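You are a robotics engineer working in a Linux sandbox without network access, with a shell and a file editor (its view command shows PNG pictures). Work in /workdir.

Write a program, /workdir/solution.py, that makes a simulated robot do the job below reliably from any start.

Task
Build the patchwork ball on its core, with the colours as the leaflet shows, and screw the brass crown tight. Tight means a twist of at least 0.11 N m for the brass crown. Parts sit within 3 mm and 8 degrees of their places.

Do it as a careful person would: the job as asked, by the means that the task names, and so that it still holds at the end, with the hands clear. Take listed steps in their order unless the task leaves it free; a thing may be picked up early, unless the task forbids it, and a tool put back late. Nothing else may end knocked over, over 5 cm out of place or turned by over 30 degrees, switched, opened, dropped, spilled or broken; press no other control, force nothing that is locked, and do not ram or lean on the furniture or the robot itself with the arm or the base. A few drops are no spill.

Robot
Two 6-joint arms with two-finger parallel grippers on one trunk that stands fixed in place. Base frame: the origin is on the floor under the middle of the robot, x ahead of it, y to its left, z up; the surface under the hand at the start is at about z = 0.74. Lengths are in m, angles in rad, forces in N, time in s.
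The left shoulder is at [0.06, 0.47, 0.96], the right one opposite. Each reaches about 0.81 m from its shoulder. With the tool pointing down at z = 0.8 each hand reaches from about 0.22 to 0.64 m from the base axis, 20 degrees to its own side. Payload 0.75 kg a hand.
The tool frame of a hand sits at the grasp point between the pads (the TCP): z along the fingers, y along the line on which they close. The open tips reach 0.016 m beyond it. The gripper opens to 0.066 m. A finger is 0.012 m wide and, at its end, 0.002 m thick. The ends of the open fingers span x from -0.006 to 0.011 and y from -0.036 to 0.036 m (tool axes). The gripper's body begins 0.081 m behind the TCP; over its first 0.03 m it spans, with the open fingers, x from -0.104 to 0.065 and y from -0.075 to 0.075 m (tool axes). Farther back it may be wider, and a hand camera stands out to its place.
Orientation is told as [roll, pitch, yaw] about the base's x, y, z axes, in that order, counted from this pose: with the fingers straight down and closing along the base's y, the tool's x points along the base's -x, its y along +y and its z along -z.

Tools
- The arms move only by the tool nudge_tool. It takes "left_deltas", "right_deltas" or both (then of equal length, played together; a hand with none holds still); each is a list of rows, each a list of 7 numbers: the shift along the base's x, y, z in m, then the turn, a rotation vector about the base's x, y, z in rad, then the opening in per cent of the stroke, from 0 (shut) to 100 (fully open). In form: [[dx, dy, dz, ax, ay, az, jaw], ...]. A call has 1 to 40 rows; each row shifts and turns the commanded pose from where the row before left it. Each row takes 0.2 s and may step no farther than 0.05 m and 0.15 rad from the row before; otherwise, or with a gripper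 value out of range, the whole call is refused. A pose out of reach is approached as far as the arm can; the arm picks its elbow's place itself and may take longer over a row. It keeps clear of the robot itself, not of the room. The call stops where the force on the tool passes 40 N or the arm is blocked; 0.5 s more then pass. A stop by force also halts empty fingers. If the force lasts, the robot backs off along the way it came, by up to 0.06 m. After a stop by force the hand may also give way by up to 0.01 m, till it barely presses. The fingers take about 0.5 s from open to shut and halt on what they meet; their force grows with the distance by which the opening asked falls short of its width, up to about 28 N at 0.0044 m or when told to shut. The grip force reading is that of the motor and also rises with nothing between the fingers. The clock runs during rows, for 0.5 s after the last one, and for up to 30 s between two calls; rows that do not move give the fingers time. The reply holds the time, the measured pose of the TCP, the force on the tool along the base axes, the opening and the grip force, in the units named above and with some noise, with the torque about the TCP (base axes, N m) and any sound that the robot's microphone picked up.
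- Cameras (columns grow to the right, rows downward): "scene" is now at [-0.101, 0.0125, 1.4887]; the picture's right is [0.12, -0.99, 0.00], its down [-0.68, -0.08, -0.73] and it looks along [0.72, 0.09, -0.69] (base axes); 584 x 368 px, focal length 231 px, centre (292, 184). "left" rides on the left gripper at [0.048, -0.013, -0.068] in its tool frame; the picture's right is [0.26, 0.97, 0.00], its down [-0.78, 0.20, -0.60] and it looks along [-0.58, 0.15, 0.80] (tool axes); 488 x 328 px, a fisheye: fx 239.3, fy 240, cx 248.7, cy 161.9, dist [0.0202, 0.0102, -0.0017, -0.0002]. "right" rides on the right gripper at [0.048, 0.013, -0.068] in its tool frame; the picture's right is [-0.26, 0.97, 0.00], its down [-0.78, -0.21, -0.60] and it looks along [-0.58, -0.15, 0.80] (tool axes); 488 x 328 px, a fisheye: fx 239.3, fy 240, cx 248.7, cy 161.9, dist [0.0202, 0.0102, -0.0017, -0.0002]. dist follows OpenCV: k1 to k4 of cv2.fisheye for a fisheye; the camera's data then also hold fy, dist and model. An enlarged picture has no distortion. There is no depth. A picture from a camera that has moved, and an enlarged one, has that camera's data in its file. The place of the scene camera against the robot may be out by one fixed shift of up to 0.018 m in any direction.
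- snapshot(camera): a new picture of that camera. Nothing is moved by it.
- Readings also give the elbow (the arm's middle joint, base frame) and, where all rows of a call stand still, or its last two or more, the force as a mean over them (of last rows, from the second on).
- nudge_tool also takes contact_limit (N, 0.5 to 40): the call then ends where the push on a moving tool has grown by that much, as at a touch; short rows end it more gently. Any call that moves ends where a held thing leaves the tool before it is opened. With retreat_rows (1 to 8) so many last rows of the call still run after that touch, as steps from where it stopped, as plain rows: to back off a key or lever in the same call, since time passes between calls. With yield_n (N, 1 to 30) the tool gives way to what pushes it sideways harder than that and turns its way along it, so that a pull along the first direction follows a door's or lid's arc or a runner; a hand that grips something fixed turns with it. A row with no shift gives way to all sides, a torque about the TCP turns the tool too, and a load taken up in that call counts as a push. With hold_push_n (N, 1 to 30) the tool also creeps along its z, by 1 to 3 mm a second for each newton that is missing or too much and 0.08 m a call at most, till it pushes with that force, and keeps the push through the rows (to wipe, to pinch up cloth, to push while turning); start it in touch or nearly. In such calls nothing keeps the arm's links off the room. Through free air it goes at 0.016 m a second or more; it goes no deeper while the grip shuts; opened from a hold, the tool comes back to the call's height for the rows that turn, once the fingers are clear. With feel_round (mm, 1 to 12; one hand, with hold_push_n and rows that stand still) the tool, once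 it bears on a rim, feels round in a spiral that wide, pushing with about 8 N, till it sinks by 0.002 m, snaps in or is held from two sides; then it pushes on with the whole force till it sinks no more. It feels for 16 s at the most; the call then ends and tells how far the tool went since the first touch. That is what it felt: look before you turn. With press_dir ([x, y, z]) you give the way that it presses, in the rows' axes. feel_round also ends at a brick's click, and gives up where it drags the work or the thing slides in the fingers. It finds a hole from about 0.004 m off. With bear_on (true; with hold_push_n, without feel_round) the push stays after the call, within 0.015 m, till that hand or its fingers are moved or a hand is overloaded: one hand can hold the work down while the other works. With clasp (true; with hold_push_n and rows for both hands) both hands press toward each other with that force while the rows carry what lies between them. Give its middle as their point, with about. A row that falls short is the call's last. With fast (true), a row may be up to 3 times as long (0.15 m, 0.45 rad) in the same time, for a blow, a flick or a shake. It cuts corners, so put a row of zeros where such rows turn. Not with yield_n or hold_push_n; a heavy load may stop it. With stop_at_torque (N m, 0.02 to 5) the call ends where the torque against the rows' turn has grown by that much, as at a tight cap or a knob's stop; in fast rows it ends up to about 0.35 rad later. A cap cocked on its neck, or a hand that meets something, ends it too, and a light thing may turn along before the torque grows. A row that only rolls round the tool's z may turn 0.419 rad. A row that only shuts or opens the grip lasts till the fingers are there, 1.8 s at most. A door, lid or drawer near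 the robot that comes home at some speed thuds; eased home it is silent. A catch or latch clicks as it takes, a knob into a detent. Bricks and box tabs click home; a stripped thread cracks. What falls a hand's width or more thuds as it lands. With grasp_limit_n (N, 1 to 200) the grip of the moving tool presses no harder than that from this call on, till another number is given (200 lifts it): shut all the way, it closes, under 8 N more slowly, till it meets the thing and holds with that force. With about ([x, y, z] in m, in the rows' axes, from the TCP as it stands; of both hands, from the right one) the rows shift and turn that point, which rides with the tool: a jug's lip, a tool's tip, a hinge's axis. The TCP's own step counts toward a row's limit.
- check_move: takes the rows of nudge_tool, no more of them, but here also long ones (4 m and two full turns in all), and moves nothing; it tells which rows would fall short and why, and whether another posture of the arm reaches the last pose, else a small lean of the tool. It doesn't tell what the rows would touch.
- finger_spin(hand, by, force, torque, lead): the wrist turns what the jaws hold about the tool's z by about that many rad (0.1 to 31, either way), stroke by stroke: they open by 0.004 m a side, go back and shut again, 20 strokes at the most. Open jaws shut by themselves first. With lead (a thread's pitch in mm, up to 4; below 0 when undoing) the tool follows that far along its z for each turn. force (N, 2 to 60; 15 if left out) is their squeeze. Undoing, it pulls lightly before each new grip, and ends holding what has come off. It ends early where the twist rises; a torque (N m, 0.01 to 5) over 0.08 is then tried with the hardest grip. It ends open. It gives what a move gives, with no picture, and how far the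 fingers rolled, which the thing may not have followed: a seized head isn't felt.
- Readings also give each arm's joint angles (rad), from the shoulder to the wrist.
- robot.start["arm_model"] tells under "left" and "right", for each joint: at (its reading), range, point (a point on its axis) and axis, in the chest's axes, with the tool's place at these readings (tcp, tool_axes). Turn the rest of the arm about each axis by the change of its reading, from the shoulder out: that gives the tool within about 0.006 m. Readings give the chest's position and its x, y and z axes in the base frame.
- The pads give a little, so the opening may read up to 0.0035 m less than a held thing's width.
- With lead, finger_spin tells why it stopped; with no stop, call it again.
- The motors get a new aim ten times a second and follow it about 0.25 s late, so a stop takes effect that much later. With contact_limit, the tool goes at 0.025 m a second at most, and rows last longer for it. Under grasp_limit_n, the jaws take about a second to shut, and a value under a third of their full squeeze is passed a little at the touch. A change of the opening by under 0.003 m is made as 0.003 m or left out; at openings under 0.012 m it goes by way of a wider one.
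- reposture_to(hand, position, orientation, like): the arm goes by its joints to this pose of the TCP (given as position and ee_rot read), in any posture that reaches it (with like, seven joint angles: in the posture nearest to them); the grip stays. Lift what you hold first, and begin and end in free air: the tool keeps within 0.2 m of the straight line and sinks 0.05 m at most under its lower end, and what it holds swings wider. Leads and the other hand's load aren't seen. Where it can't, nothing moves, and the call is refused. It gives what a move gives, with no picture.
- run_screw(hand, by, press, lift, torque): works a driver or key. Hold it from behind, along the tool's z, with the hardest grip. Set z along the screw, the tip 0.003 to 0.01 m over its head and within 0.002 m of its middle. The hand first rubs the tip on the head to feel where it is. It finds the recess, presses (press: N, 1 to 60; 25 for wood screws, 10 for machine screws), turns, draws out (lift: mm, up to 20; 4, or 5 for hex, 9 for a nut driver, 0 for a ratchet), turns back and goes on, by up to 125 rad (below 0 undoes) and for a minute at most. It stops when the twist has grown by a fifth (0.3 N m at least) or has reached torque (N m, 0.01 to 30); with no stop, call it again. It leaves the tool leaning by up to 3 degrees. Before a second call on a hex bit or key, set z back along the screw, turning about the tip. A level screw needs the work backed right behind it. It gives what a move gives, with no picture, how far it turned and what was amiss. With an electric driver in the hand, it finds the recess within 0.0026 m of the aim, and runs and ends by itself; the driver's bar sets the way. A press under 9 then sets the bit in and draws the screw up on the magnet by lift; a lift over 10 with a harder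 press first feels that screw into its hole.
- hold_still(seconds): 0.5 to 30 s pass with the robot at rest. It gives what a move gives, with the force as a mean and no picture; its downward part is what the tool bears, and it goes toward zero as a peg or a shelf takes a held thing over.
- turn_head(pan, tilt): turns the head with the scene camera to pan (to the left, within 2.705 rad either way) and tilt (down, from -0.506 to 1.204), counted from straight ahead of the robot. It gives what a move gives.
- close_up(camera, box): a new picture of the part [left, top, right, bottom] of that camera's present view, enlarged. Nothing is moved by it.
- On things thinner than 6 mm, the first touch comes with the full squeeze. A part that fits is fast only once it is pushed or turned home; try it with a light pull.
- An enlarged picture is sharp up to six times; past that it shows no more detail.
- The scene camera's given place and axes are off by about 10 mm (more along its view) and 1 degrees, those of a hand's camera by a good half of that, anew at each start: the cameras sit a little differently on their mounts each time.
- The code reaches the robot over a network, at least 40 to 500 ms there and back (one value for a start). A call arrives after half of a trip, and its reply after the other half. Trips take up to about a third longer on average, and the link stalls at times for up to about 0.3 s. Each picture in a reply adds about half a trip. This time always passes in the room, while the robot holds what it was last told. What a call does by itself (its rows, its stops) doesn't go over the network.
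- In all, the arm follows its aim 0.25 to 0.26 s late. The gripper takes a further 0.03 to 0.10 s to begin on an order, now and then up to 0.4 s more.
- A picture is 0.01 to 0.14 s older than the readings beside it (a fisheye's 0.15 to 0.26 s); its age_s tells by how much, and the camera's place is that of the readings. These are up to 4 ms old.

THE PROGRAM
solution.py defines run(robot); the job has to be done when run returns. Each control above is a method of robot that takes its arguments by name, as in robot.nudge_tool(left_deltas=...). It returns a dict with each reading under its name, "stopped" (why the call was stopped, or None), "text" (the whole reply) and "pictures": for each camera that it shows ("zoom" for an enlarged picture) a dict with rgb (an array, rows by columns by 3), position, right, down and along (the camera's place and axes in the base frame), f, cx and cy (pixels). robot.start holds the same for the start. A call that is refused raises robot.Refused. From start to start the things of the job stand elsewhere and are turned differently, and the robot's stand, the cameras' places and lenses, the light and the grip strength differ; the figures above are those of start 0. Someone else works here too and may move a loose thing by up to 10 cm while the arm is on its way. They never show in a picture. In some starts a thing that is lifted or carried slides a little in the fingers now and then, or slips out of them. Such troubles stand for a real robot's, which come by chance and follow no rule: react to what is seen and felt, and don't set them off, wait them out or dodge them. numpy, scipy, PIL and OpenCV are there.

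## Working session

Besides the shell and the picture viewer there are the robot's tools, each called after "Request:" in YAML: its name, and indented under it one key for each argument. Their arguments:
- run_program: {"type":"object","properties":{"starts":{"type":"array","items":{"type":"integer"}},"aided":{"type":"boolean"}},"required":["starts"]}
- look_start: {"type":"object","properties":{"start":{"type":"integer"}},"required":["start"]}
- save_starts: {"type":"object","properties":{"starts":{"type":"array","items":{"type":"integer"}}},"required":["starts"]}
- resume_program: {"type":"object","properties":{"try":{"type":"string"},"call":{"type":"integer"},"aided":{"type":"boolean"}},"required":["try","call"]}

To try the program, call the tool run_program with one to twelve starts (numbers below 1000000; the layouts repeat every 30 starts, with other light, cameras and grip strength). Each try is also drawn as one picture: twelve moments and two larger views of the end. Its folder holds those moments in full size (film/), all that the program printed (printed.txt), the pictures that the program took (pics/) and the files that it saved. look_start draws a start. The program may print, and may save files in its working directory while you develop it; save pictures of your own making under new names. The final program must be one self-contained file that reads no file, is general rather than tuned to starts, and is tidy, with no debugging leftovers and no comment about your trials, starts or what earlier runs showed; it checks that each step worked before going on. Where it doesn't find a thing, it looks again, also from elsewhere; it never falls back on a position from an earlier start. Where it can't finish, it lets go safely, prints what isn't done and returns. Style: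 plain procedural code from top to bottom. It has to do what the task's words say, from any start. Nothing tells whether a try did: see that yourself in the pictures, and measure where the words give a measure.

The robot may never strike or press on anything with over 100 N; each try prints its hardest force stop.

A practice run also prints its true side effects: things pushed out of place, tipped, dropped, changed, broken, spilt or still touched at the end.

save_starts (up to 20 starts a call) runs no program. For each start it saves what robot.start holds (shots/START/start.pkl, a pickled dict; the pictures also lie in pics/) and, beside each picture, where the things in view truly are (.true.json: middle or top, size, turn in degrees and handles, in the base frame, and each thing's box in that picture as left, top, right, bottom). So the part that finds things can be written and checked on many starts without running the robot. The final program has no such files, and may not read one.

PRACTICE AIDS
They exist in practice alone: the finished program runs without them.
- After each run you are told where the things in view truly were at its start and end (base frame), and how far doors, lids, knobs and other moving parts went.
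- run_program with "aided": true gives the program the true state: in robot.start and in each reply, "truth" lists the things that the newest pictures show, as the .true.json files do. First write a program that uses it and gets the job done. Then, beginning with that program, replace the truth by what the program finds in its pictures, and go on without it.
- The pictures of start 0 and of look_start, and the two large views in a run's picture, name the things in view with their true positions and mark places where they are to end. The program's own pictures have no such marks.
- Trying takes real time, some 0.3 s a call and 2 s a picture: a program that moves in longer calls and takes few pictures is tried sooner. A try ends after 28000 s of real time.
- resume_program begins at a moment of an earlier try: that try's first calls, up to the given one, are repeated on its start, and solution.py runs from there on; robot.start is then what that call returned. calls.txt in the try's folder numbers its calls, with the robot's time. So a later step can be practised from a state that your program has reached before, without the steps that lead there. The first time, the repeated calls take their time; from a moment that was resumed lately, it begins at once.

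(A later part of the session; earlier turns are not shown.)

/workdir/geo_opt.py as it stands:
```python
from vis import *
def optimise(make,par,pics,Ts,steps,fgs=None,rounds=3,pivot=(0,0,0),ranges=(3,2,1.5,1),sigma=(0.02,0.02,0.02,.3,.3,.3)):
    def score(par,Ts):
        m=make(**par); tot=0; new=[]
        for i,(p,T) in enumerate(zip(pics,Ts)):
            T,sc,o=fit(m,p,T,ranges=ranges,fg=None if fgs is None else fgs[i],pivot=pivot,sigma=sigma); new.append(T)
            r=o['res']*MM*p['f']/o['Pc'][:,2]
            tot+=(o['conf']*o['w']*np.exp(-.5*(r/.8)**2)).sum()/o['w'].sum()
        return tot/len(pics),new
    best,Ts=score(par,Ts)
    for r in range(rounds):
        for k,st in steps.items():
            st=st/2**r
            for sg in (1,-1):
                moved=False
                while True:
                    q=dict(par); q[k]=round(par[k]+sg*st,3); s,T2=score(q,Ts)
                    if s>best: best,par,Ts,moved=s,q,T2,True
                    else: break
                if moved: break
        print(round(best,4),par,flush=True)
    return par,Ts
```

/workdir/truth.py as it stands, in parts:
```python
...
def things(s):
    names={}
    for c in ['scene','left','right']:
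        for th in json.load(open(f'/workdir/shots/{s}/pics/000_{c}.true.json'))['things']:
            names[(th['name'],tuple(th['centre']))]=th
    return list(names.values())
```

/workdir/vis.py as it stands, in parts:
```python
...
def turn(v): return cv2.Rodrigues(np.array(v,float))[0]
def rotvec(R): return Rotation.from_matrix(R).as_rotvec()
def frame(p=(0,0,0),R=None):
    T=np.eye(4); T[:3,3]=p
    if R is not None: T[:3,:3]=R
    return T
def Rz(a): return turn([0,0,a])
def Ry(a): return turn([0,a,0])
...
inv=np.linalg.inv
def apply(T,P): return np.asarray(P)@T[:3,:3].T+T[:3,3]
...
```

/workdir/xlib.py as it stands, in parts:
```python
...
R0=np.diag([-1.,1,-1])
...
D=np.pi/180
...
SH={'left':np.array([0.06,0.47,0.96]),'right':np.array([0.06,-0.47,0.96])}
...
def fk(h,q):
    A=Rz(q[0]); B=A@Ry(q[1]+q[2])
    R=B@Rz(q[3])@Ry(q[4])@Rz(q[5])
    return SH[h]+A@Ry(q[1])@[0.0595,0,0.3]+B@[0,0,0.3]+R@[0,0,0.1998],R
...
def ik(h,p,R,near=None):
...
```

```bash
cd /workdir; ls -la; ls runs; cat xlib.py
```

```text
total 21516
drwxr-xr-x  7 agent agent     4096 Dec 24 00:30 .
drwxr-xr-x 22 root  root      4096 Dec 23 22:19 ..
drwxr-xr-x  2 agent agent     4096 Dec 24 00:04 __pycache__
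-rw-r--r--  1 agent agent     1670 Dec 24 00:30 c1.py
-rw-r--r--  1 agent agent      251 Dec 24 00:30 c29.txt
-rw-r--r--  1 agent agent   230460 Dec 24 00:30 cal10.pkl
-rw-r--r--  1 agent agent   230735 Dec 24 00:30 cal29.pkl
-rw-r--r--  1 agent agent  5719913 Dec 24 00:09 coreviews.pkl
-rw-r--r--  1 agent agent  4290003 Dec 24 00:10 coreviews2.pkl
-rw-r--r--  1 agent agent      983 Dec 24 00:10 g1.py
-rw-r--r--  1 agent agent     1460 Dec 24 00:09 g2.py
-rw-r--r--  1 agent agent     1903 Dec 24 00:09 g3.py
-rw-r--r--  1 agent agent      584 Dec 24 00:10 g4.py
-rw-r--r--  1 agent agent     1620 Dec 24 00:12 g5.py
-rw-r--r--  1 agent agent     1517 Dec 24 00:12 g6.py
-rw-r--r--  1 agent agent     1096 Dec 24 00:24 g7.py
-rw-r--r--  1 agent agent     1916 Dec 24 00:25 g8.py
-rw-r--r--  1 agent agent      984 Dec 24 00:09 geo_opt.py
-rw-r--r--  1 agent agent     1748 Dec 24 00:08 geo_seg.py
-rw-r--r--  1 agent agent      703 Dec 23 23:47 mont.py
drwxr-xr-x  2 agent agent     4096 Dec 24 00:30 pics
drwxr-xr-x 10 agent agent     4096 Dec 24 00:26 runs
-rw-r--r--  1 agent agent 11439481 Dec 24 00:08 segviews.pkl
drwxr-xr-x 32 agent agent     4096 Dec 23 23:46 shots
-rw-r--r--  1 agent agent     1270 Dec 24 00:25 solution.py
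drwxr-xr-x  3 agent agent     4096 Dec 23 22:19 start0
-rw-r--r--  1 agent agent      269 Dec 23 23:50 truth.py
-rw-r--r--  1 agent agent     9719 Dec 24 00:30 vis.py
-rw-r--r--  1 agent agent     4380 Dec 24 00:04 xlib.py
003_start0
004_start10
005_start10
006_start10
007_start10
008_start10
009_start10
009_start29
import numpy as np, pickle
from scipy.spatial.transform import Rotation as Rot
np.set_printoptions(precision=4,suppress=True,linewidth=160)
R0=np.diag([-1.,1,-1])
def rv(v): return Rot.from_rotvec(v).as_matrix()
def lg(R): return Rot.from_matrix(R).as_rotvec()
def Rz(a): return rv([0,0,a])
def Ry(a): return rv([0,a,0])
def Rx(a): return rv([a,0,0])
D=np.pi/180
class X:
    def __init__(s,robot):
        s.rb=robot; s.r=robot.start; s.cmd={h:s.pose(h) for h in('left','right')}; s.jaw={'left':100,'right':100}; s.log=[]
    def pose(s,h):
        return np.array(s.r[h+'_position']),Rot.from_euler('xyz',s.r[h+'_ee_rot']).as_matrix()@R0
    def rows(s,h,p,R,step=0.04,ang=0.13,hold=0):
        p0,R_=s.cmd[h]; dp=np.array(p)-p0; dr=lg(R@R_.T)
        n=int(max(1,np.ceil(np.linalg.norm(dp)/step),np.ceil(np.linalg.norm(dr)/ang)))
        return [list(dp/n)+list(dr/n)+[s.jaw[h]]]*n+[[0]*6+[s.jaw[h]]]*hold
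    def move(s,h,p,R=None,step=0.04,ang=0.13,hold=0,say=True,**k):
        if R is None: R=s.cmd[h][1]
        rows=s.rows(h,p,R,step,ang,hold)
        s.r=s.rb.nudge_tool(**{h+'_deltas':rows},**k); s.cmd[h]=(np.array(p,float),R)
        if say: s.say(h)
        return s.r
    def say(s,h,tag=''):
        q,Q=s.pose(h); p,R=s.cmd[h]
        print(tag,'t%.1f'%s.r['time'],h[0],q,'err',np.round((q-p)*1e3,1),np.round(lg(Q@R.T)/D,1),'F',s.r[h+'_wrist_force'],'w',s.r[h+'_gripper_width'],s.r[h+'_gripper_force'],s.r['stopped'] or '')
    def grip(s,h,j,n=1,**k):
        s.jaw[h]=j; s.r=s.rb.nudge_tool(**{h+'_deltas':[[0]*6+[j]]*n},**k); s.say(h,'grip'); return s.r
    def rec(s,r,tag):
        s.log.append((tag,{k:v for k,v in r.items() if k!='text'}))
    def snap(s,c,tag=''):
        r=s.rb.snapshot(camera=c); s.rec(r,tag); return r['pictures'][c]
    def zoom(s,c,box,tag=''):
        r=s.rb.close_up(camera=c,box=[int(b) for b in box]); s.rec(r,tag); return r['pictures']['zoom']
    def save(s): pickle.dump(s.log,open('log.pkl','wb'))
    def things(s,name): return [t for t in s.r.get('truth',[]) if name in t['name']]
def proj(p,X):
    d=np.array(X)-p['position']
    x,y,z=d@p['right'],d@p['down'],d@p['along']
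    if p.get('model')=='fisheye':
        r=np.hypot(x,y); th=np.arctan2(r,z); k=p['dist']; td=th*(1+k[0]*th**2+k[1]*th**4+k[2]*th**6+k[3]*th**8)
        return p['cx']+p['f']*td*x/r,p['cy']+p['fy']*td*y/r
    return p['cx']+p['f']*x/z, p['cy']+p['f']*y/z
SH={'left':np.array([0.06,0.47,0.96]),'right':np.array([0.06,-0.47,0.96])}
SG={'left':-1,'right':1}
LO=np.array([-3.054,-1.815,0.035,-3.054,-1.833,-3.054]); HI=np.array([3.054,1.2217,3.107,3.054,2.199,3.054])
UP=np.hypot(0.0595,0.3); UA=np.arctan2(0.0595,0.3)
def fk(h,q):
    A=Rz(q[0]); B=A@Ry(q[1]+q[2])
    R=B@Rz(q[3])@Ry(q[4])@Rz(q[5])
    return SH[h]+A@Ry(q[1])@[0.0595,0,0.3]+B@[0,0,0.3]+R@[0,0,0.1998],R
def wrap(a): return (a+np.pi)%(2*np.pi)-np.pi
def ik(h,p,R,near=None):
    w=np.array(p)-R[:,2]*0.1998-SH[h]; r=np.hypot(w[0],w[1]); d=np.linalg.norm(w)
    c=(d*d-UP*UP-0.09)/(2*UP*0.3)
    if abs(c)>1: return None
    e=np.arccos(c); q0=np.arctan2(w[1],w[0]); a=np.arctan2(r,w[2])-np.arctan2(0.3*np.sin(e),UP+0.3*np.cos(e))
    q1=a-UA; q2=e+UA
    M=(Rz(q0)@Ry(q1+q2)).T@R
    q4=np.arccos(np.clip(M[2,2],-1,1)); q3=np.arctan2(M[1,2],M[0,2]); q5=np.arctan2(M[2,1],-M[2,0])
    return np.array([q0,q1,q2,q3,q4,q5])
def qread(r,h):
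    q=np.array(r[h+'_joint angles'])[[0,1,3,4,5,6]]; q[[0,3,5]]*=SG[h]; return q
def goq(x,h,q,hold=0,say=False,n=None,**k):
    q0=ik(h,*x.cmd[h]); n0=n; n=n or 1
    while True:
        P=[fk(h,q0+(q-q0)*i/n) for i in range(n+1)]
        rows=[list(b[0]-a[0])+list(lg(b[1]@a[1].T))+[x.jaw[h]] for a,b in zip(P,P[1:])]
        A=np.array(rows)
        if np.linalg.norm(A[:,:3],axis=1).max()<0.045 and np.linalg.norm(A[:,3:6],axis=1).max()<0.14: break
        n+=1
    rows+=[[0]*6+[x.jaw[h]]]*hold
    for i in range(0,len(rows),40):
        x.r=x.rb.nudge_tool(**{h+'_deltas':rows[i:i+40]},**k)
        if 'row' in x.r['text'].split('chest')[0]: print('SHORT',[l for l in x.r['text'].split('\n') if 'row' in l])
    x.cmd[h]=fk(h,q)
    x.log.append(('mv',dict(h=h,qc=q.copy(),q=ik(h,*x.pose(h)),qr=qread(x.r,h),F=x.r[h+'_wrist_force'],T=x.r[h+'_torque'])))
    if say: x.say(h)
    return x.r
def gop(x,h,p,R,**k):
    q=ik(h,p,R)
    if q is None or (q<LO).any() or (q>HI).any(): print('no ik',p,q); return None
    return goq(x,h,q,**k)
```

```bash
cd /workdir; cat vis.py; cat c1.py; cat truth.py; cat solution.py
```

```text
import numpy as np, cv2
from scipy.spatial import ConvexHull
from scipy.spatial.transform import Rotation
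MM=1e-3; DEG=np.pi/180
def turn(v): return cv2.Rodrigues(np.array(v,float))[0]
def rotvec(R): return Rotation.from_matrix(R).as_rotvec()
def frame(p=(0,0,0),R=None):
    T=np.eye(4); T[:3,3]=p
    if R is not None: T[:3,:3]=R
    return T
def Rz(a): return turn([0,0,a])
def Ry(a): return turn([0,a,0])
def Rx(a): return turn([a,0,0])
inv=np.linalg.inv
def apply(T,P): return np.asarray(P)@T[:3,:3].T+T[:3,3]
def circle(r,z,n,at=(0,0),phase=0):
    a=phase+np.arange(n)*2*np.pi/n
    return np.c_[at[0]+r*np.cos(a),at[1]+r*np.sin(a),np.full(n,z)]
def lathe(profile,n,at=(0,0),phase=0):
    return np.vstack([circle(r,z,n,at,phase) for r,z in profile])
def solid(points,tag,spacing=1.5,crease=20):
    points=np.array(points)*MM
    hull=ConvexHull(points); rows=[]
    for i,(tri,near) in enumerate(zip(hull.simplices,hull.neighbors)):
        for k,j in enumerate(near):
            n1,n2=hull.equations[i,:3],hull.equations[j,:3]
            if j<i or n1@n2>0.99999: continue
            a,b=points[np.delete(tri,k)]; L=np.linalg.norm(b-a); n=max(1,round(L/spacing/MM))
            for t in (np.arange(n)+.5)/n: rows.append(np.r_[a+t*(b-a),(b-a)/L,n1,n2,n1@n2<np.cos(crease*DEG)])
    return dict(edges=np.array(rows),planes=np.unique(hull.equations.round(6),axis=0),tag=tag,middle=points.mean(0),radius=np.linalg.norm(points-points.mean(0),axis=1).max())
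def rim(r,z,up,tag,at=(0,0),n=24):
    P=circle(r,z,n,at)*MM; T=circle(1,0,n,phase=np.pi/2); N=np.tile([0,0,up],(n,1))
    return dict(edges=np.c_[P,T,N,N,np.ones(n)],planes=None,tag=tag)
def camera(pic):
    return frame(pic['position'],Rotation.from_matrix(np.c_[pic['right'],pic['down'],pic['along']]).as_matrix())
def pixels(pic,Pc):
    return Pc[...,:2]/Pc[...,2:]*pic['f']+[pic['cx']-.5,pic['cy']-.5]
def hidden(P,eye,solids,own=None):
    out=np.zeros(len(P),bool)
    ray=eye-P; ray/=np.linalg.norm(ray,axis=1)[:,None]
    for k,s in enumerate(solids):
        if s['planes'] is None: continue
        sel=np.linalg.norm(np.cross(s['middle']-P,ray),axis=1)<s['radius']
        if own is not None: sel&=own!=k
        sel&=~out
        if not sel.any(): continue
        N,d=s['planes'][:,:3],s['planes'][:,3]
        a=P[sel]@N.T+d; b=ray[sel]@N.T; b[abs(b)<1e-9]=1e-9; t=-a/b
        out[sel]=np.maximum(np.where(b<0,t,-1).max(1),0.4*MM)<np.where(b>0,t,9).min(1)
    return out
def outline(model,T,pic,others=()):
    """T: model->camera"""
    eye=inv(T)[:3,3]
    E=np.vstack([s['edges'] for s in model]); own=np.concatenate([np.full(len(s['edges']),k) for k,s in enumerate(model)])
    v=eye-E[:,:3]; v/=np.linalg.norm(v,axis=1)[:,None]; f1=(v*E[:,6:9]).sum(1); f2=(v*E[:,9:12]).sum(1)
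    sil=(f1>0)!=(f2>0); keep=sil|((f1>.1)&(f2>.1)&(E[:,12]>0))
    E,own,sil=E[keep],own[keep],sil[keep]
    Pc=apply(T,E[:,:3]); uv=pixels(pic,Pc); h,w=pic['rgb'].shape[:2]
    keep=(Pc[:,2]>0.01)&(uv[:,0]>3)&(uv[:,0]<w-4)&(uv[:,1]>3)&(uv[:,1]<h-4)
    keep[keep]=~hidden(E[keep,:3],eye,model,own[keep])
    for m,To in others:
        keep[keep]=~hidden(apply(inv(To),Pc[keep]),inv(To)[:3,3],m)
    E,own,sil,Pc,uv=E[keep],own[keep],sil[keep],Pc[keep],uv[keep]
    t=pixels(pic,Pc+E[:,3:6]@T[:3,:3].T*1e-4)-uv; ln=np.linalg.norm(t,axis=1); t/=ln[:,None]+1e-12
    n=np.c_[t[:,1],-t[:,0]]
    o=pixels(pic,Pc+(E[:,6:9]+E[:,9:12])@T[:3,:3].T*1e-4)-uv
    n*=np.where((n*o).sum(1)<0,-1,1)[:,None]
    return dict(P=E[:,:3],Pc=Pc,uv=uv,n=n,sil=sil,own=own,w=np.minimum(1,ln*Pc[:,2]/pic['f']/1e-4))
def profiles(img,o,steps,along=(0,)):
    t=np.c_[-o['n'][:,1],o['n'][:,0]]; acc=0
    for a in along:
        g=((o['uv']+a*t)[:,None]+steps[None,:,None]*o['n'][:,None]).astype(np.float32)
        acc=acc+cv2.remap(img,g,None,cv2.INTER_LINEAR,borderMode=cv2.BORDER_REPLICATE)
    return acc/len(along)
def features(pic):
    L=np.log(pic['rgb'].astype(np.float32)+12)
    return np.dstack([L.mean(2),1.5*(L[...,0]-L[...,2]),2.5*(L[...,1]-(L[...,0]+L[...,2])/2)]).astype(np.float32)
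def fit(model,pic,T0,sigma=(0.02,0.02,0.02,.3,.3,.3),ranges=(12,8,5,3,2,1.5,1,1),others=(),fg=None,pivot=(0,0,0),C=None,prior=None):
    C=camera(pic) if C is None else C; T=T0.copy(); F=features(pic); W0=1/np.array(sigma)**2; prior=T0 if prior is None else prior
    for rg in ranges:
        Tc=inv(C)@T; o=outline(model,Tc,pic,others)
        if len(o['uv'])<10: return T,0,o
        h=max(1,rg/4); steps=np.arange(-14,15)*h*.75
        blur=lambda I:cv2.GaussianBlur(I,(0,0),0.6*h)
        pr=profiles(blur(F),o,steps,(-2,0,2)); g=np.linalg.norm(pr[:,2:]-pr[:,:-2],axis=2); s=steps[1:-1]
        peak=np.zeros(g.shape,bool); peak[:,1:-1]=(g[:,1:-1]>=g[:,2:])&(g[:,1:-1]>g[:,:-2])
        sub=np.zeros(g.shape); sub[:,1:-1]=np.clip(.5*(g[:,2:]-g[:,:-2])/(2*g[:,1:-1]-g[:,2:]-g[:,:-2]+1e-9),-.5,.5)
        pos=s+sub*h*.75; like=peak*g**2/(g**2+0.07**2)
        if fg is not None:
            p=profiles(cv2.GaussianBlur(fg,(0,0),1.5*h),o,steps,(-2,0,2)); p=np.pad(p,((0,0),(2,2)),'edge')
            d=np.clip((p[:,:-6]-p[:,6:])*2,0,1)
            like=np.where(o['sil'][:,None],like*(0.1+0.9*d),like*.5)
        c=apply(T,pivot); Pw=apply(T,o['P']); Pc=o['Pc']
        gc=np.c_[o['n'],-(o['n']*Pc[:,:2]).sum(1)/Pc[:,2]]*pic['f']/Pc[:,2:]
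        gw=gc@C[:3,:3].T; J=np.c_[gw,np.cross(Pw-c,gw)]
        x0=np.r_[c-apply(prior,pivot),rotvec(T[:3,:3]@prior[:3,:3].T)]; x=np.zeros(6)
        for it in range(4):
            w=like*np.exp(-.5*((pos-(J@x)[:,None])/rg)**2); tot=w.sum(1)
            tgt=(w*pos).sum(1)/(tot+1e-9); conf=tot/(tot+.25); wt=o['w']*conf/(2.5*max(rg,1))**2
            x=np.linalg.solve(J.T@(J*wt[:,None])+np.diag(W0),J.T@(wt*tgt)-W0*x0)
        R=turn(x[3:]); T=frame(c+x[:3]-R@c,R)@T
    o['res']=(tgt-J@x)*Pc[:,2]/pic['f']/MM; o['conf']=conf; o['cov']=inv(J.T@(J*wt[:,None])+np.diag(W0))
    return T,(conf*o['w']).sum()/o['w'].sum(),o
def draw(pic,model,T,others=(),C=None,img=None,col=(0,255,0),k=2):
    C=camera(pic) if C is None else C
    if img is None: img=cv2.resize(np.ascontiguousarray(pic['rgb']),None,fx=k,fy=k,interpolation=cv2.INTER_CUBIC)
    o=outline(model,inv(C)@T,pic,others)
    for u in o['uv']: cv2.circle(img,tuple(np.round(((u+.5)*k-.5)*16).astype(int).tolist()),12,col,-1,cv2.LINE_AA,4)
    return img
def sheet(ims,out,cols,scale=1):
    h=max(i.shape[0] for i in ims); w=max(i.shape[1] for i in ims); rows=-(-len(ims)//cols)
    W=np.zeros((rows*h,cols*w,3),np.uint8)
    for k,i in enumerate(ims): W[k//cols*h:k//cols*h+i.shape[0],k%cols*w:k%cols*w+i.shape[1]]=i
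    cv2.imwrite(out,cv2.resize(W,None,fx=scale,fy=scale,interpolation=cv2.INTER_AREA)[...,::-1])
def edge_maps(pic,k,fg=None):
    F=cv2.GaussianBlur(cv2.resize(features(pic),None,fx=1/k,fy=1/k,interpolation=cv2.INTER_AREA),(0,0),.7)
    gx,gy=cv2.Sobel(F,cv2.CV_32F,1,0)/4,cv2.Sobel(F,cv2.CV_32F,0,1)/4
    if fg is not None:
        f=cv2.GaussianBlur(cv2.resize(fg,None,fx=1/k,fy=1/k,interpolation=cv2.INTER_AREA),(0,0),1.2)
        fx,fy=cv2.Sobel(f,cv2.CV_32F,1,0)/4,cv2.Sobel(f,cv2.CV_32F,0,1)/4
    maps=[]
    for a in np.arange(16)*np.pi/8:
        c,s=np.cos(a),np.sin(a)
        g=((gx*c+gy*s)**2).sum(2); t=((gy*c-gx*s)**2).sum(2); m=g/(g+2*t+0.12**2)
        m=cv2.GaussianBlur(cv2.dilate(m.astype(np.float32),np.ones((3,3))),(0,0),.8)
        maps.append((m,m) if fg is None else (.5*m,m*(.15+.85*cv2.dilate(np.clip(-3*(fx*c+fy*s),0,1).astype(np.float32),np.ones((3,3))))))
    return np.array(maps)
def search(model,pic,poses,reach,others=(),fg=None,pivot=(0,0,0),C=None,keep=4,k=4):
    C=camera(pic) if C is None else C
    depth=apply(inv(C)@poses[0],pivot)[2]; n=int(reach*pic['f']/depth/k)+1
    maps=np.pad(edge_maps(pic,k,fg),((0,0),(0,0),(n+1,n+1),(n+1,n+1)),constant_values=.1); found=[]
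    for T in poses:
        o=outline(model,inv(C)@T,pic,others)
        if len(o['uv'])<10: continue
        st=max(1,len(o['uv'])//200); uv=np.round((o['uv'][::st]+.5)/k+.5).astype(int); w=o['w'][::st]
        b=np.round(np.arctan2(o['n'][::st,1],o['n'][::st,0])*8/np.pi).astype(int)%16
        S=sum(wi*maps[bi,int(si),v:v+2*n+1,u:u+2*n+1] for (u,v),bi,si,wi in zip(uv,b,o['sil'][::st],w))/w.sum()
        for v,u in zip(*np.nonzero((S==cv2.dilate(S,np.ones((5,5))))&(S>.85*S.max()))):
            pc=apply(inv(C)@T,pivot); q=pc+np.r_[u-n,v-n,0]*k*pc[2]/pic['f']
            a=np.cross(pc,q)/np.linalg.norm(pc)/np.linalg.norm(q)
            found.append((S[v,u],frame(C[:3,:3]@(q-pc))@T))
    found.sort(key=lambda f:-f[0])
    return [T for s,T in found[:keep]]
def core_model():
    c=1/np.cos(30*DEG)
    m=[solid(lathe([(60,0),(60,6.7)],72),'base',3),solid(lathe([(28.75,35),(28.75,35.5)],48),'cup',3),
       solid(lathe([(10.55*c,35.5),(10.55*c,122.1),(7.05*c,128.1)],6,phase=30*DEG),'hex',1.5),
       solid(lathe([(2.9,128.1),(2.9,138.9),(2.3,139.5)],16),'screw',1.5,30)]
    return m+[solid(lathe([(3.1,35.5),(3.1,124),(1.05,127.15)],12,(x,y)),'dowel',2.5,50) for x,y,_ in circle(19.65,0,6)]
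def finger_model(w):
    m=[solid([[x,s*(w/MM/2+y),16] for x in(-2.4,7.4) for y in(0,2.05)]+[[x,s*(w/MM/2+y),-45] for x in(-25,19.5) for y in(6.5,30.1)],'f',1.5,120) for s in(-1,1)]
    for s in m: s['edges']=s['edges'][s['edges'][:,2]>-0.022]
    return m
def mount(pic,tool,w):
    C=inv(tool)@camera(pic); m=finger_model(w); dark=(features(pic)[...,0]); fg=np.clip((np.percentile(dark,75)-dark)/.5,0,1).astype(np.float32)
    c=[]
    for d in (-.016,-.008,0,.008,.016):
        for T in search(m,pic,[frame(C[:3,2]*d)],.012,fg=fg,C=C,keep=1):
            c.append(fit(m,pic,T,sigma=(.01,.01,.01,.012,.012,.012),ranges=(8,5,3,2,1.5,1),fg=fg,C=C,pivot=C[:3,3],prior=np.eye(4)))
    T,sc,o=max(c,key=lambda a:a[1])
    return inv(T)@C,sc,o
from vis import *; import pickle,sys,time
from xlib import R0,Rot,ik,qread
np.set_printoptions(precision=2,suppress=True,linewidth=160)
run,core,yaw={'10':('runs/009_start10',[0.408,0.047,0.74],4),'29':('runs/009_start29',[0.432,0.063,0.74],-138)}[sys.argv[1]]
L=pickle.load(open(run+'/log.pkl','rb')); m=core_model(); out=[]; ims=[]; M={}; hs=['left','right']
tool=lambda rd,h:frame(rd[h+'_position'],Rot.from_euler('xyz',rd[h+'_ee_rot']).as_matrix()@R0)
for t,r in L:
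    if t=='own':
        h=hs.pop(0); p=r['pictures']['zoom']; T=tool(r['rd'],h); M[h],sc,o=mount(p,T,r['rd'][h+'_gripper_width']); C0=inv(T)@camera(p)
        print(h,'mount',sc,M[h][:3,3]*1e3,(M[h][:3,3]-C0[:3,3])*1e3,rotvec(M[h][:3,:3]@C0[:3,:3].T)/DEG,np.sqrt(np.diag(o['cov']))*1e3); M[h+'0']=C0
    if t=='cal':
        h=r['h']; p=r['pictures']['zoom']; C=camera(p)@inv(M[h+'0'])@M[h]; T0=frame(core,Rz(yaw*DEG)); t0=time.time()
        oth=[(finger_model(.066),inv(M[h]))]
        cs=search(m,p,[frame(C[:3,2]*d)@T0@frame(R=turn([a,b,0])) for d in(-.008,.008) for a in(-.04,.04) for b in(-.04,.04)],.03,oth,pivot=(0,0,.07),C=C,keep=3)
        T,sc,o=max([fit(m,p,T,sigma=(.02,.02,.02,.1,.1,.1),ranges=(8,5,3,2,1.5,1,1),others=oth,pivot=(0,0,.07),C=C) for T in cs],key=lambda a:a[1])
        out.append(dict(h=h,rd=r['rd'],qc=r['qc'],Tc=inv(C)@T,sc=sc,cov=o['cov'],cam=camera(p),C=C)); ims.append(draw(p,m,T,oth,C=C,k=1))
        print(h[0],round(sc,2),(apply(T,[0,0,.1])-apply(T0,[0,0,.1]))*1e3,rotvec(T[:3,:3]@T0[:3,:3].T)/DEG,round(time.time()-t0,1)) if sys.argv[1]=='10' else 0
pickle.dump((out,M,core,yaw),open(f'cal{sys.argv[1]}.pkl','wb')); sheet(ims,f'pics/cal{sys.argv[1]}.png',9,.4)
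import json,numpy as np
def things(s):
    names={}
    for c in ['scene','left','right']:
        for th in json.load(open(f'/workdir/shots/{s}/pics/000_{c}.true.json'))['things']:
            names[(th['name'],tuple(th['centre']))]=th
    return list(names.values())
import sys; sys.path.insert(0,'/workdir')
from xlib import *
def run(robot):
    x=X(robot); rng=np.random.default_rng(0)
    C=np.array(x.things('core')[0]['centre'])
    gop(x,'right',[0.3,-0.35,1.0],R0); gop(x,'left',[0.3,0.35,1.0],R0)
    for h in ('left','right'):
        x.zoom(h,[84,0,412,328],'own'); x.log[-1][1]['rd']=x.r
        az=np.arctan2(*(C-SH[h])[1::-1]); n=0
        for spin in list(np.linspace(-160,160,22)):
          for k in range(300):
            R=Rz(az)@rv([rng.uniform(-20,20)*D,-rng.uniform(-10,45)*D,0])@Rz(spin*D)@R0
            cam=np.array([0.048,0.013*SG[h],-0.068]); d=np.array([-0.40,-0.12*SG[h],0.9]); d/=np.linalg.norm(d)
            P=C-R@(cam+d*rng.uniform(.2,.27)); q=ik(h,P,R)
            if q is None or (q<LO+.1).any() or (q>HI-.05).any() or q[2]<.45 or P[2]<.915 or q[4]<.3 or abs(q[3])>1: continue
            if (R@d)[2]>-.75: continue
            goq(x,h,q,hold=1); rd=x.r
            Tp,TR=x.pose(h); v=TR.T@(C-Tp)-cam
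            u=248+240*np.dot(v,[-.26*SG[h],.97,0])/np.linalg.norm(v); w=162+240*np.dot(v,[-.78,-.2*SG[h],-.6])/np.linalg.norm(v)
            x.zoom(h,[u-105,max(0,w-105),u+105,max(0,w-105)+210],'cal'); x.log[-1][1].update(rd=rd,h=h,qc=q); break
        gop(x,h,[0.3,-0.35*SG[h],1.0],R0)
    x.save()
```

View /workdir/start0/pics/000_scene.png

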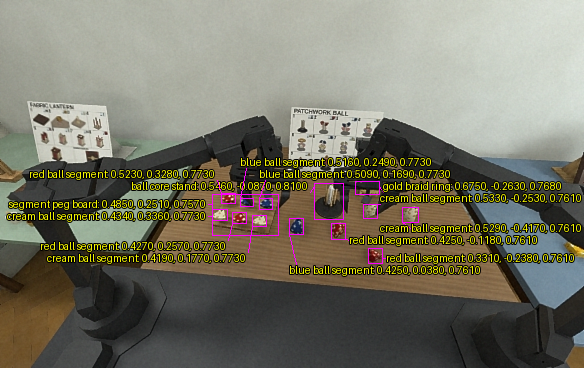

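```bash
cd /workdir; cat g1.py; cat geo_seg.py; python3 -c "
from truth import *
for t in things(10): print(t)
"; tail -30 runs/009_start10/printed.txt | cut -c1-200
```

```text
from geo_opt import *; from geo_seg import *
pics,Ts=pickle.load(open('segviews.pkl','rb'))
idx=[0,2,3,4,5,7,8,9,10,11,12,13,14,15]
fgs=[segfg(pics[i],'cream' if i<8 else 'red').astype(np.float32) for i in idx]
pics=[pics[i] for i in idx];Ts=[Ts[i] for i in idx]
def seg2(rmax=56.8,z0=5,H=42,rin=12.8,rh=19.5,ah=3.1,gap=1.3,sh=2,half=30):
    P=[]; Rs=np.hypot(rmax,z0)
    for z in np.linspace(0,H,11):
        r=np.sqrt(Rs**2-(z+z0)**2); a=half*DEG-np.arcsin(gap/r)
        P+=[[r*np.cos(t)-sh,r*np.sin(t),z] for t in np.linspace(-a,a,11)]
    y=rin*np.tan(half*DEG)-gap/np.cos(half*DEG)
    P+=[[rin-sh,s*y,z] for s in(-1,1) for z in(0,H)]
    return [solid(P,'seg'),rim(ah,H,1,'h',(rh-sh,0)),rim(ah,0,-1,'h',(rh-sh,0))]
par,Ts=optimise(seg2,dict(rmax=56.8,z0=6.5,rin=12.8,rh=19.5,ah=3.1,gap=1.3,half=30),pics,Ts,dict(z0=.8,rh=.3,ah=.15,rin=.4,gap=.2,rmax=.4,half=.4),fgs,pivot=(0.033,0,0.02),rounds=3)
sheet([draw(pics[i],seg2(**par),Ts[i]) for i in (0,5,9)],'pics/a.png',3,.66)
from vis import *
import pickle,sys
np.set_printoptions(precision=2,suppress=True,linewidth=160)
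def segment(Rs=55,z0=4.5,H=42,rin=11,rh=18,ah=3.3,gap=0.3):
    P=[]
    for z in np.linspace(0,H,11):
        r=np.sqrt(Rs**2-(z+z0)**2); a=30*DEG-np.arcsin(gap/r)
        P+=[[r*np.cos(t),r*np.sin(t),z] for t in np.linspace(-a,a,11)]
    y=rin*np.tan(30*DEG)-gap/np.cos(30*DEG)
    P+=[[rin,s*y,z] for s in(-1,1) for z in(0,H)]
    return [solid(P,'seg'),rim(ah,H,1,'h',(rh,0)),rim(ah,0,-1,'h',(rh,0))]
def segfg(pic,name):
    L=np.log(pic['rgb'].astype(np.float32)+8); rg=L[...,0]-L[...,1]; gb=L[...,1]-L[...,2]
    if name=='red': return np.clip((rg-0.45)/.3,0,1)
    return np.clip((0.15-rg)/.08,0,1)*(L.mean(2)>4)
if __name__=='__main__':
    L=pickle.load(open('runs/007_start10/log.pkl','rb'))
    pics=[r['pictures']['zoom'] for t,r in L if t=='seg']
    m=segment(); ims=[]; Ts=[]
    for i,p in enumerate(pics):
        c,yaw,name=([0.524,-0.361,0.74],-33,'cream') if i<8 else ([0.352,-0.147,0.74],-71,'red')
        T0=frame(c,Rz(yaw*DEG))@frame([-0.033,0,0]); fg=segfg(p,name).astype(np.float32)
        n,lab,st,cen=cv2.connectedComponentsWithStats(cv2.morphologyEx((fg>.5).astype(np.uint8),cv2.MORPH_CLOSE,np.ones((25,25))))
        k=1+np.argmax(st[1:,4]); C=camera(p); pc=apply(inv(C)@T0,[0.033,0,0.018])
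        q=np.r_[(cen[k]-[p['cx'],p['cy']])/p['f'],1]*pc[2]; T1=frame(C[:3,:3]@(q-pc))@T0
        T,sc,o=fit(m,p,T1,ranges=(24,16,12,8,5,3,2,1.5,1,1),fg=fg,pivot=(0.033,0,0.02)); Ts.append(T)
        print(i,round(sc,2),(apply(T,[0.033,0,0.02])-apply(T0,[0.033,0,0.02]))*1e3,rotvec(T[:3,:3]@T0[:3,:3].T)/DEG)
        ims.append(draw(p,m,T))
    pickle.dump((pics,Ts),open('segviews.pkl','wb'))
    sheet(ims,'pics/a.png',6,0.33)
{'name': 'ball core stand', 'centre': [0.408, 0.047, 0.81], 'size': [0.12, 0.12, 0.14], 'yaw': 4.0, 'tilt': 0, 'foot_top_z': [0.74, 0.88], 'box': [289, 31, 386, 117]}
{'name': 'red ball segment', 'centre': [0.457, 0.287, 0.773], 'size': [0.044, 0.054, 0.042], 'yaw': -179.0, 'tilt': 178, 'foot_top_z': [0.751, 0.795], 'box': [446, 72, 485, 109]}
{'name': 'blue ball segment', 'centre': [0.549, 0.209, 0.773], 'size': [0.044, 0.054, 0.042], 'yaw': -179.0, 'tilt': 178, 'foot_top_z': [0.751, 0.795]}
{'name': 'cream ball segment', 'centre': [0.456, 0.367, 0.773], 'size': [0.044, 0.054, 0.042], 'yaw': -179.0, 'tilt': 178, 'foot_top_z': [0.751, 0.795], 'box': [474, 65, 510, 103]}
{'name': 'red ball segment', 'centre': [0.546, 0.369, 0.773], 'size': [0.044, 0.054, 0.042], 'yaw': -179.0, 'tilt': 178, 'foot_top_z': [0.751, 0.795]}
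{'name': 'blue ball segment', 'centre': [0.547, 0.289, 0.773], 'size': [0.044, 0.054, 0.042], 'yaw': -179.0, 'tilt': 178, 'foot_top_z': [0.751, 0.795]}
{'name': 'cream ball segment', 'centre': [0.459, 0.207, 0.773], 'size': [0.044, 0.054, 0.042], 'yaw': -179.0, 'tilt': 178, 'foot_top_z': [0.751, 0.795], 'box': [413, 81, 453, 117]}
{'name': 'blue ball segment', 'centre': [0.708, -0.146, 0.761], 'size': [0.044, 0.054, 0.042], 'yaw': 18.0, 'tilt': 0, 'foot_top_z': [0.74, 0.782], 'box': [247, 225, 270, 248]}
{'name': 'cream ball segment', 'centre': [0.524, -0.361, 0.761], 'size': [0.044, 0.054, 0.042], 'yaw': -33.0, 'tilt': 0, 'foot_top_z': [0.74, 0.782]}
{'name': 'red ball segment', 'centre': [0.341, -0.255, 0.761], 'size': [0.044, 0.054, 0.042], 'yaw': 86.0, 'tilt': 0, 'foot_top_z': [0.74, 0.782], 'box': [99, 71, 142, 114]}
{'name': 'blue ball segment', 'centre': [0.286, -0.073, 0.761], 'size': [0.044, 0.054, 0.042], 'yaw': 93.0, 'tilt': 0, 'foot_top_z': [0.74, 0.782], 'box': [203, -11, 244, 28]}
{'name': 'cream ball segment', 'centre': [0.664, -0.263, 0.761], 'size': [0.044, 0.054, 0.042], 'yaw': -174.0, 'tilt': 0, 'foot_top_z': [0.74, 0.782], 'box': [184, 221, 208, 250]}
{'name': 'red ball segment', 'centre': [0.352, -0.147, 0.761], 'size': [0.044, 0.054, 0.042], 'yaw': -71.0, 'tilt': 0, 'foot_top_z': [0.74, 0.782], 'box': [167, 61, 205, 97]}
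{'name': 'gold braid ring', 'centre': [0.595, -0.151, 0.768], 'size': [0.113, 0.113, 0.009], 'yaw': -95.0, 'tilt': 0, 'foot_top_z': [0.764, 0.773], 'box': [206, 182, 269, 229]}
{'name': 'brass crown', 'centre': [0.599, -0.004, 0.756], 'size': [0.057, 0.057, 0.032], 'yaw': 56.0, 'tilt': 0, 'foot_top_z': [0.74, 0.772], 'box': [298, 168, 328, 197]}
{'name': 'ring rest', 'centre': [0.595, -0.151, 0.752], 'size': [0.08, 0.09, 0.024], 'yaw': -95.0, 'tilt': 0, 'foot_top_z': [0.74, 0.764], 'box': [210, 176, 256, 215]}
```

```bash
cd /workdir; cat > k1.py <<'E'
from vis import *; import pickle,sys
from xlib import R0,Rot,ik,qread,fk,SH
from scipy.optimize import least_squares
np.set_printoptions(precision=2,suppress=True,linewidth=170)
def chain(h,q):
    A=Rz(q[0]); B=A@Ry(q[1]+q[2]); C=B@Rz(q[3]); D=C@Ry(q[4]); R=D@Rz(q[5])
    s=SH[h]; e=s+A@Ry(q[1])@[0.0595,0,0.3]; w=e+B@[0,0,0.3]; t=w+R@[0,0,.1998]
    return [s,s,e,w,w,w],[np.array([0,0,1.]),A[:,1],A[:,1],B[:,2],C[:,1],R[:,2]],t,R
def torques(h,q):
    P,A,t,R=chain(h,q); g=np.array([0,0,-1.])
    bodies=[(1,(P[1]+P[2])/2,1.0),(2,(P[2]+P[3])/2,.8),(2,P[3],.4),(5,P[3]+R@[-0.01,0,.08],.8)]
    return np.array([sum(m*np.cross(c-P[j],g)@A[j] for k,c,m in bodies if k>=j) for j in range(6)])*9.81
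tool=lambda rd,h:frame(rd[h+'_position'],Rot.from_euler('xyz',rd[h+'_ee_rot']).as_matrix()@R0)
for s in ('10','29'):
  out,M,core,yaw=pickle.load(open(f'cal{s}.pkl','rb'))
  for h in ('left','right'):
    V=[o for o in out if o['h']==h and o['sc']>.6]
    for o in V:
        T=tool(o['rd'],h); o['q']=ik(h,T[:3,3],T[:3,:3]); o['tau']=torques(h,o['q'])
        o['Ctool']=inv(T)@o['C']
    def res(x,use):
        x=x*use; r=[]
        Mm=M[h]@frame(x[6:9],turn(x[9:12])); K=frame(np.array(core)+x[18:21],Rz(yaw*DEG+x[21]))
        for o in V:
            q=o['q']+x[:6]+x[12:18]*o['tau']+x[22:28]*np.tanh(o['tau']/.05)+x[28:34]*np.clip((o['qc']-o['q'])/.005,-1,1)
            Ct=frame(*fk(h,q))@Mm; E=Ct@o['Tc']
            r+=list((apply(E,[0,0,.1])-apply(K,[0,0,.1]))*1e3)+list(rotvec(E[:3,:3]@K[:3,:3].T)/DEG*2)
        return np.r_[r,x[:6]/.1,x[6:9]/.002,x[9:12]/.02,x[12:18]/.05,x[18:21]/.0005,x[21]/.01,x[22:]/.02]
    for name,idx in [('off',np.r_[0:6,18:22]),('off+mount',np.r_[0:12,18:22]),('+flex',np.r_[0:22]),('+lash g',np.r_[0:28]),('+lash dir',np.r_[0:22,28:34])]:
        use=np.zeros(34); use[idx]=1
        x=least_squares(lambda x:np.r_[res(x,use),x*(1-use)],np.zeros(34),x_scale=.01).x; r=res(x,use)[:6*len(V)].reshape(-1,6)
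        print(s,h,name,len(V),'rms mm',r[:,:3].std(0),'deg',r[:,3:].std(0)/2)
        if name[0]=='+': print('    off',x[:6]/DEG,'mnt',x[6:9]*1e3,x[9:12]/DEG,'flex',x[12:18]/DEG,'lash',(x[22:28]+x[28:34])/DEG)
print(np.array([o['tau'] for o in V]).mean(0),np.array([o['tau'] for o in V]).std(0))
E
python3 k1.py
```

```text
10 left off 22 rms mm [1.69 1.48 0.57] deg [0.25 0.22 0.13]
10 left off+mount 22 rms mm [0.59 0.35 0.54] deg [0.1  0.09 0.11]
10 left +flex 22 rms mm [0.39 0.39 0.51] deg [0.11 0.11 0.12]
    off [ 1.12 -0.1   1.14 -2.12  2.38  0.46] mnt [ 0.21 -0.77 -0.87] [ 0.34 -0.05 -0.08] flex [-0.    0.01 -0.44  0.09  0.83  0.41] lash [0. 0. 0. 0. 0. 0.]
10 left +lash g 22 rms mm [0.39 0.38 0.51] deg [0.11 0.12 0.11]
    off [ 1.12 -0.09  1.12 -2.12  2.37  0.46] mnt [ 0.21 -0.78 -0.84] [ 0.33 -0.05 -0.07] flex [-0.    0.01 -0.45 -0.06  0.74  0.07] lash [ 0.   -0.    0.04  0.02  0.04  0.08]
10 left +lash dir 22 rms mm [0.38 0.37 0.51] deg [0.11 0.11 0.12]
    off [ 1.13 -0.04  0.68 -2.14  2.35  0.45] mnt [ 0.09 -0.63 -1.03] [ 0.33 -0.07 -0.05] flex [ 0.    0.01 -0.34  0.04  0.85  0.42] lash [-0.03  0.    0.01  0.01  0.01 -0.02]
10 right off 22 rms mm [0.75 0.83 0.69] deg [0.24 0.25 0.13]
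10 right off+mount 22 rms mm [0.55 0.57 0.62] deg [0.07 0.07 0.09]
10 right +flex 22 rms mm [0.37 0.46 0.4 ] deg [0.11 0.15 0.09]
    off [-0.48 -1.87  1.72  2.42 -1.96 -0.2 ] mnt [-0.77 -1.49 -0.71] [-0.24  0.04  0.29] flex [-0.    0.06 -0.03  0.71 -1.15 -0.34] lash [0. 0. 0. 0. 0. 0.]
10 right +lash g 22 rms mm [0.36 0.44 0.41] deg [0.1  0.15 0.09]
    off [-0.48 -1.79  1.21  2.43 -1.58 -0.19] mnt [-0.76 -1.49 -0.7 ] [-0.25  0.04  0.29] flex [ 0.    0.06  0.08  1.   -0.92 -0.02] lash [-0.   -0.07  0.05 -0.05 -0.44 -0.07]
10 right +lash dir 22 rms mm [0.36 0.43 0.37] deg [0.11 0.15 0.09]
    off [-0.47 -1.76  1.6   2.41 -1.96 -0.2 ] mnt [-0.85 -1.6  -0.66] [-0.23  0.01  0.3 ] flex [ 0.    0.05  0.01  0.68 -1.19 -0.28] lash [ 0.01  0.04  0.05 -0.03  0.03 -0.02]
29 left off 22 rms mm [1.18 1.03 0.59] deg [0.12 0.13 0.14]
29 left off+mount 22 rms mm [0.42 0.47 0.44] deg [0.1  0.11 0.11]
29 left +flex 22 rms mm [0.42 0.44 0.32] deg [0.13 0.08 0.13]
    off [ 0.6  -0.84  0.56 -2.02  0.03  1.86] mnt [ 0.16 -0.76 -1.36] [-0.01 -0.15 -0.1 ] flex [ 0.    0.04 -0.08  0.66  0.31  0.66] lash [0. 0. 0. 0. 0. 0.]
29 left +lash g 22 rms mm [0.38 0.44 0.32] deg [0.13 0.08 0.12]
    off [ 0.6  -0.84  0.54 -2.02  0.08  1.88] mnt [ 0.17 -0.8  -1.34] [-0.01 -0.15 -0.11] flex [ 0.    0.04 -0.08  0.48  0.55  0.08] lash [ 0.   -0.03  0.02  0.02 -0.11  0.12]
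29 left +lash dir 22 rms mm [0.41 0.42 0.32] deg [0.13 0.08 0.11]
    off [ 0.61 -0.91  0.84 -2.01  0.08  1.89] mnt [ 0.23 -0.92 -1.12] [-0.01 -0.15 -0.12] flex [-0.    0.04 -0.14  0.72  0.3   0.24] lash [ 0.03 -0.    0.01  0.01  0.03 -0.04]
29 right off 22 rms mm [1.09 1.23 0.54] deg [0.21 0.17 0.1 ]
29 right off+mount 22 rms mm [0.28 0.27 0.43] deg [0.08 0.08 0.08]
29 right +flex 22 rms mm [0.29 0.22 0.39] deg [0.08 0.08 0.09]
    off [-0.04 -0.09  0.89 -0.23  0.7  -0.03] mnt [-0.3  -0.38 -1.61] [0.17 0.14 0.19] flex [-0.    0.   -0.21  0.61  0.15  0.15] lash [0. 0. 0. 0. 0. 0.]
29 right +lash g 22 rms mm [0.29 0.22 0.39] deg [0.08 0.08 0.09]
    off [-0.04 -0.1   0.92 -0.22  0.67 -0.04] mnt [-0.31 -0.4  -1.6 ] [0.17 0.14 0.19] flex [-0.    0.   -0.23  0.44  0.14 -0.04] lash [ 0.   -0.    0.04  0.03  0.03  0.03]
29 right +lash dir 22 rms mm [0.26 0.22 0.33] deg [0.08 0.08 0.09]
    off [-0.04 -0.07  0.93 -0.22  0.76 -0.06] mnt [-0.31 -0.38 -1.63] [0.17 0.13 0.19] flex [-0.   -0.   -0.22  0.57  0.03  0.25] lash [-0.    0.    0.03 -0.02  0.06 -0.02]
[ 0.   10.25  4.79 -0.01  0.21  0.01] [0.   0.78 0.07 0.13 0.07 0.03]
```

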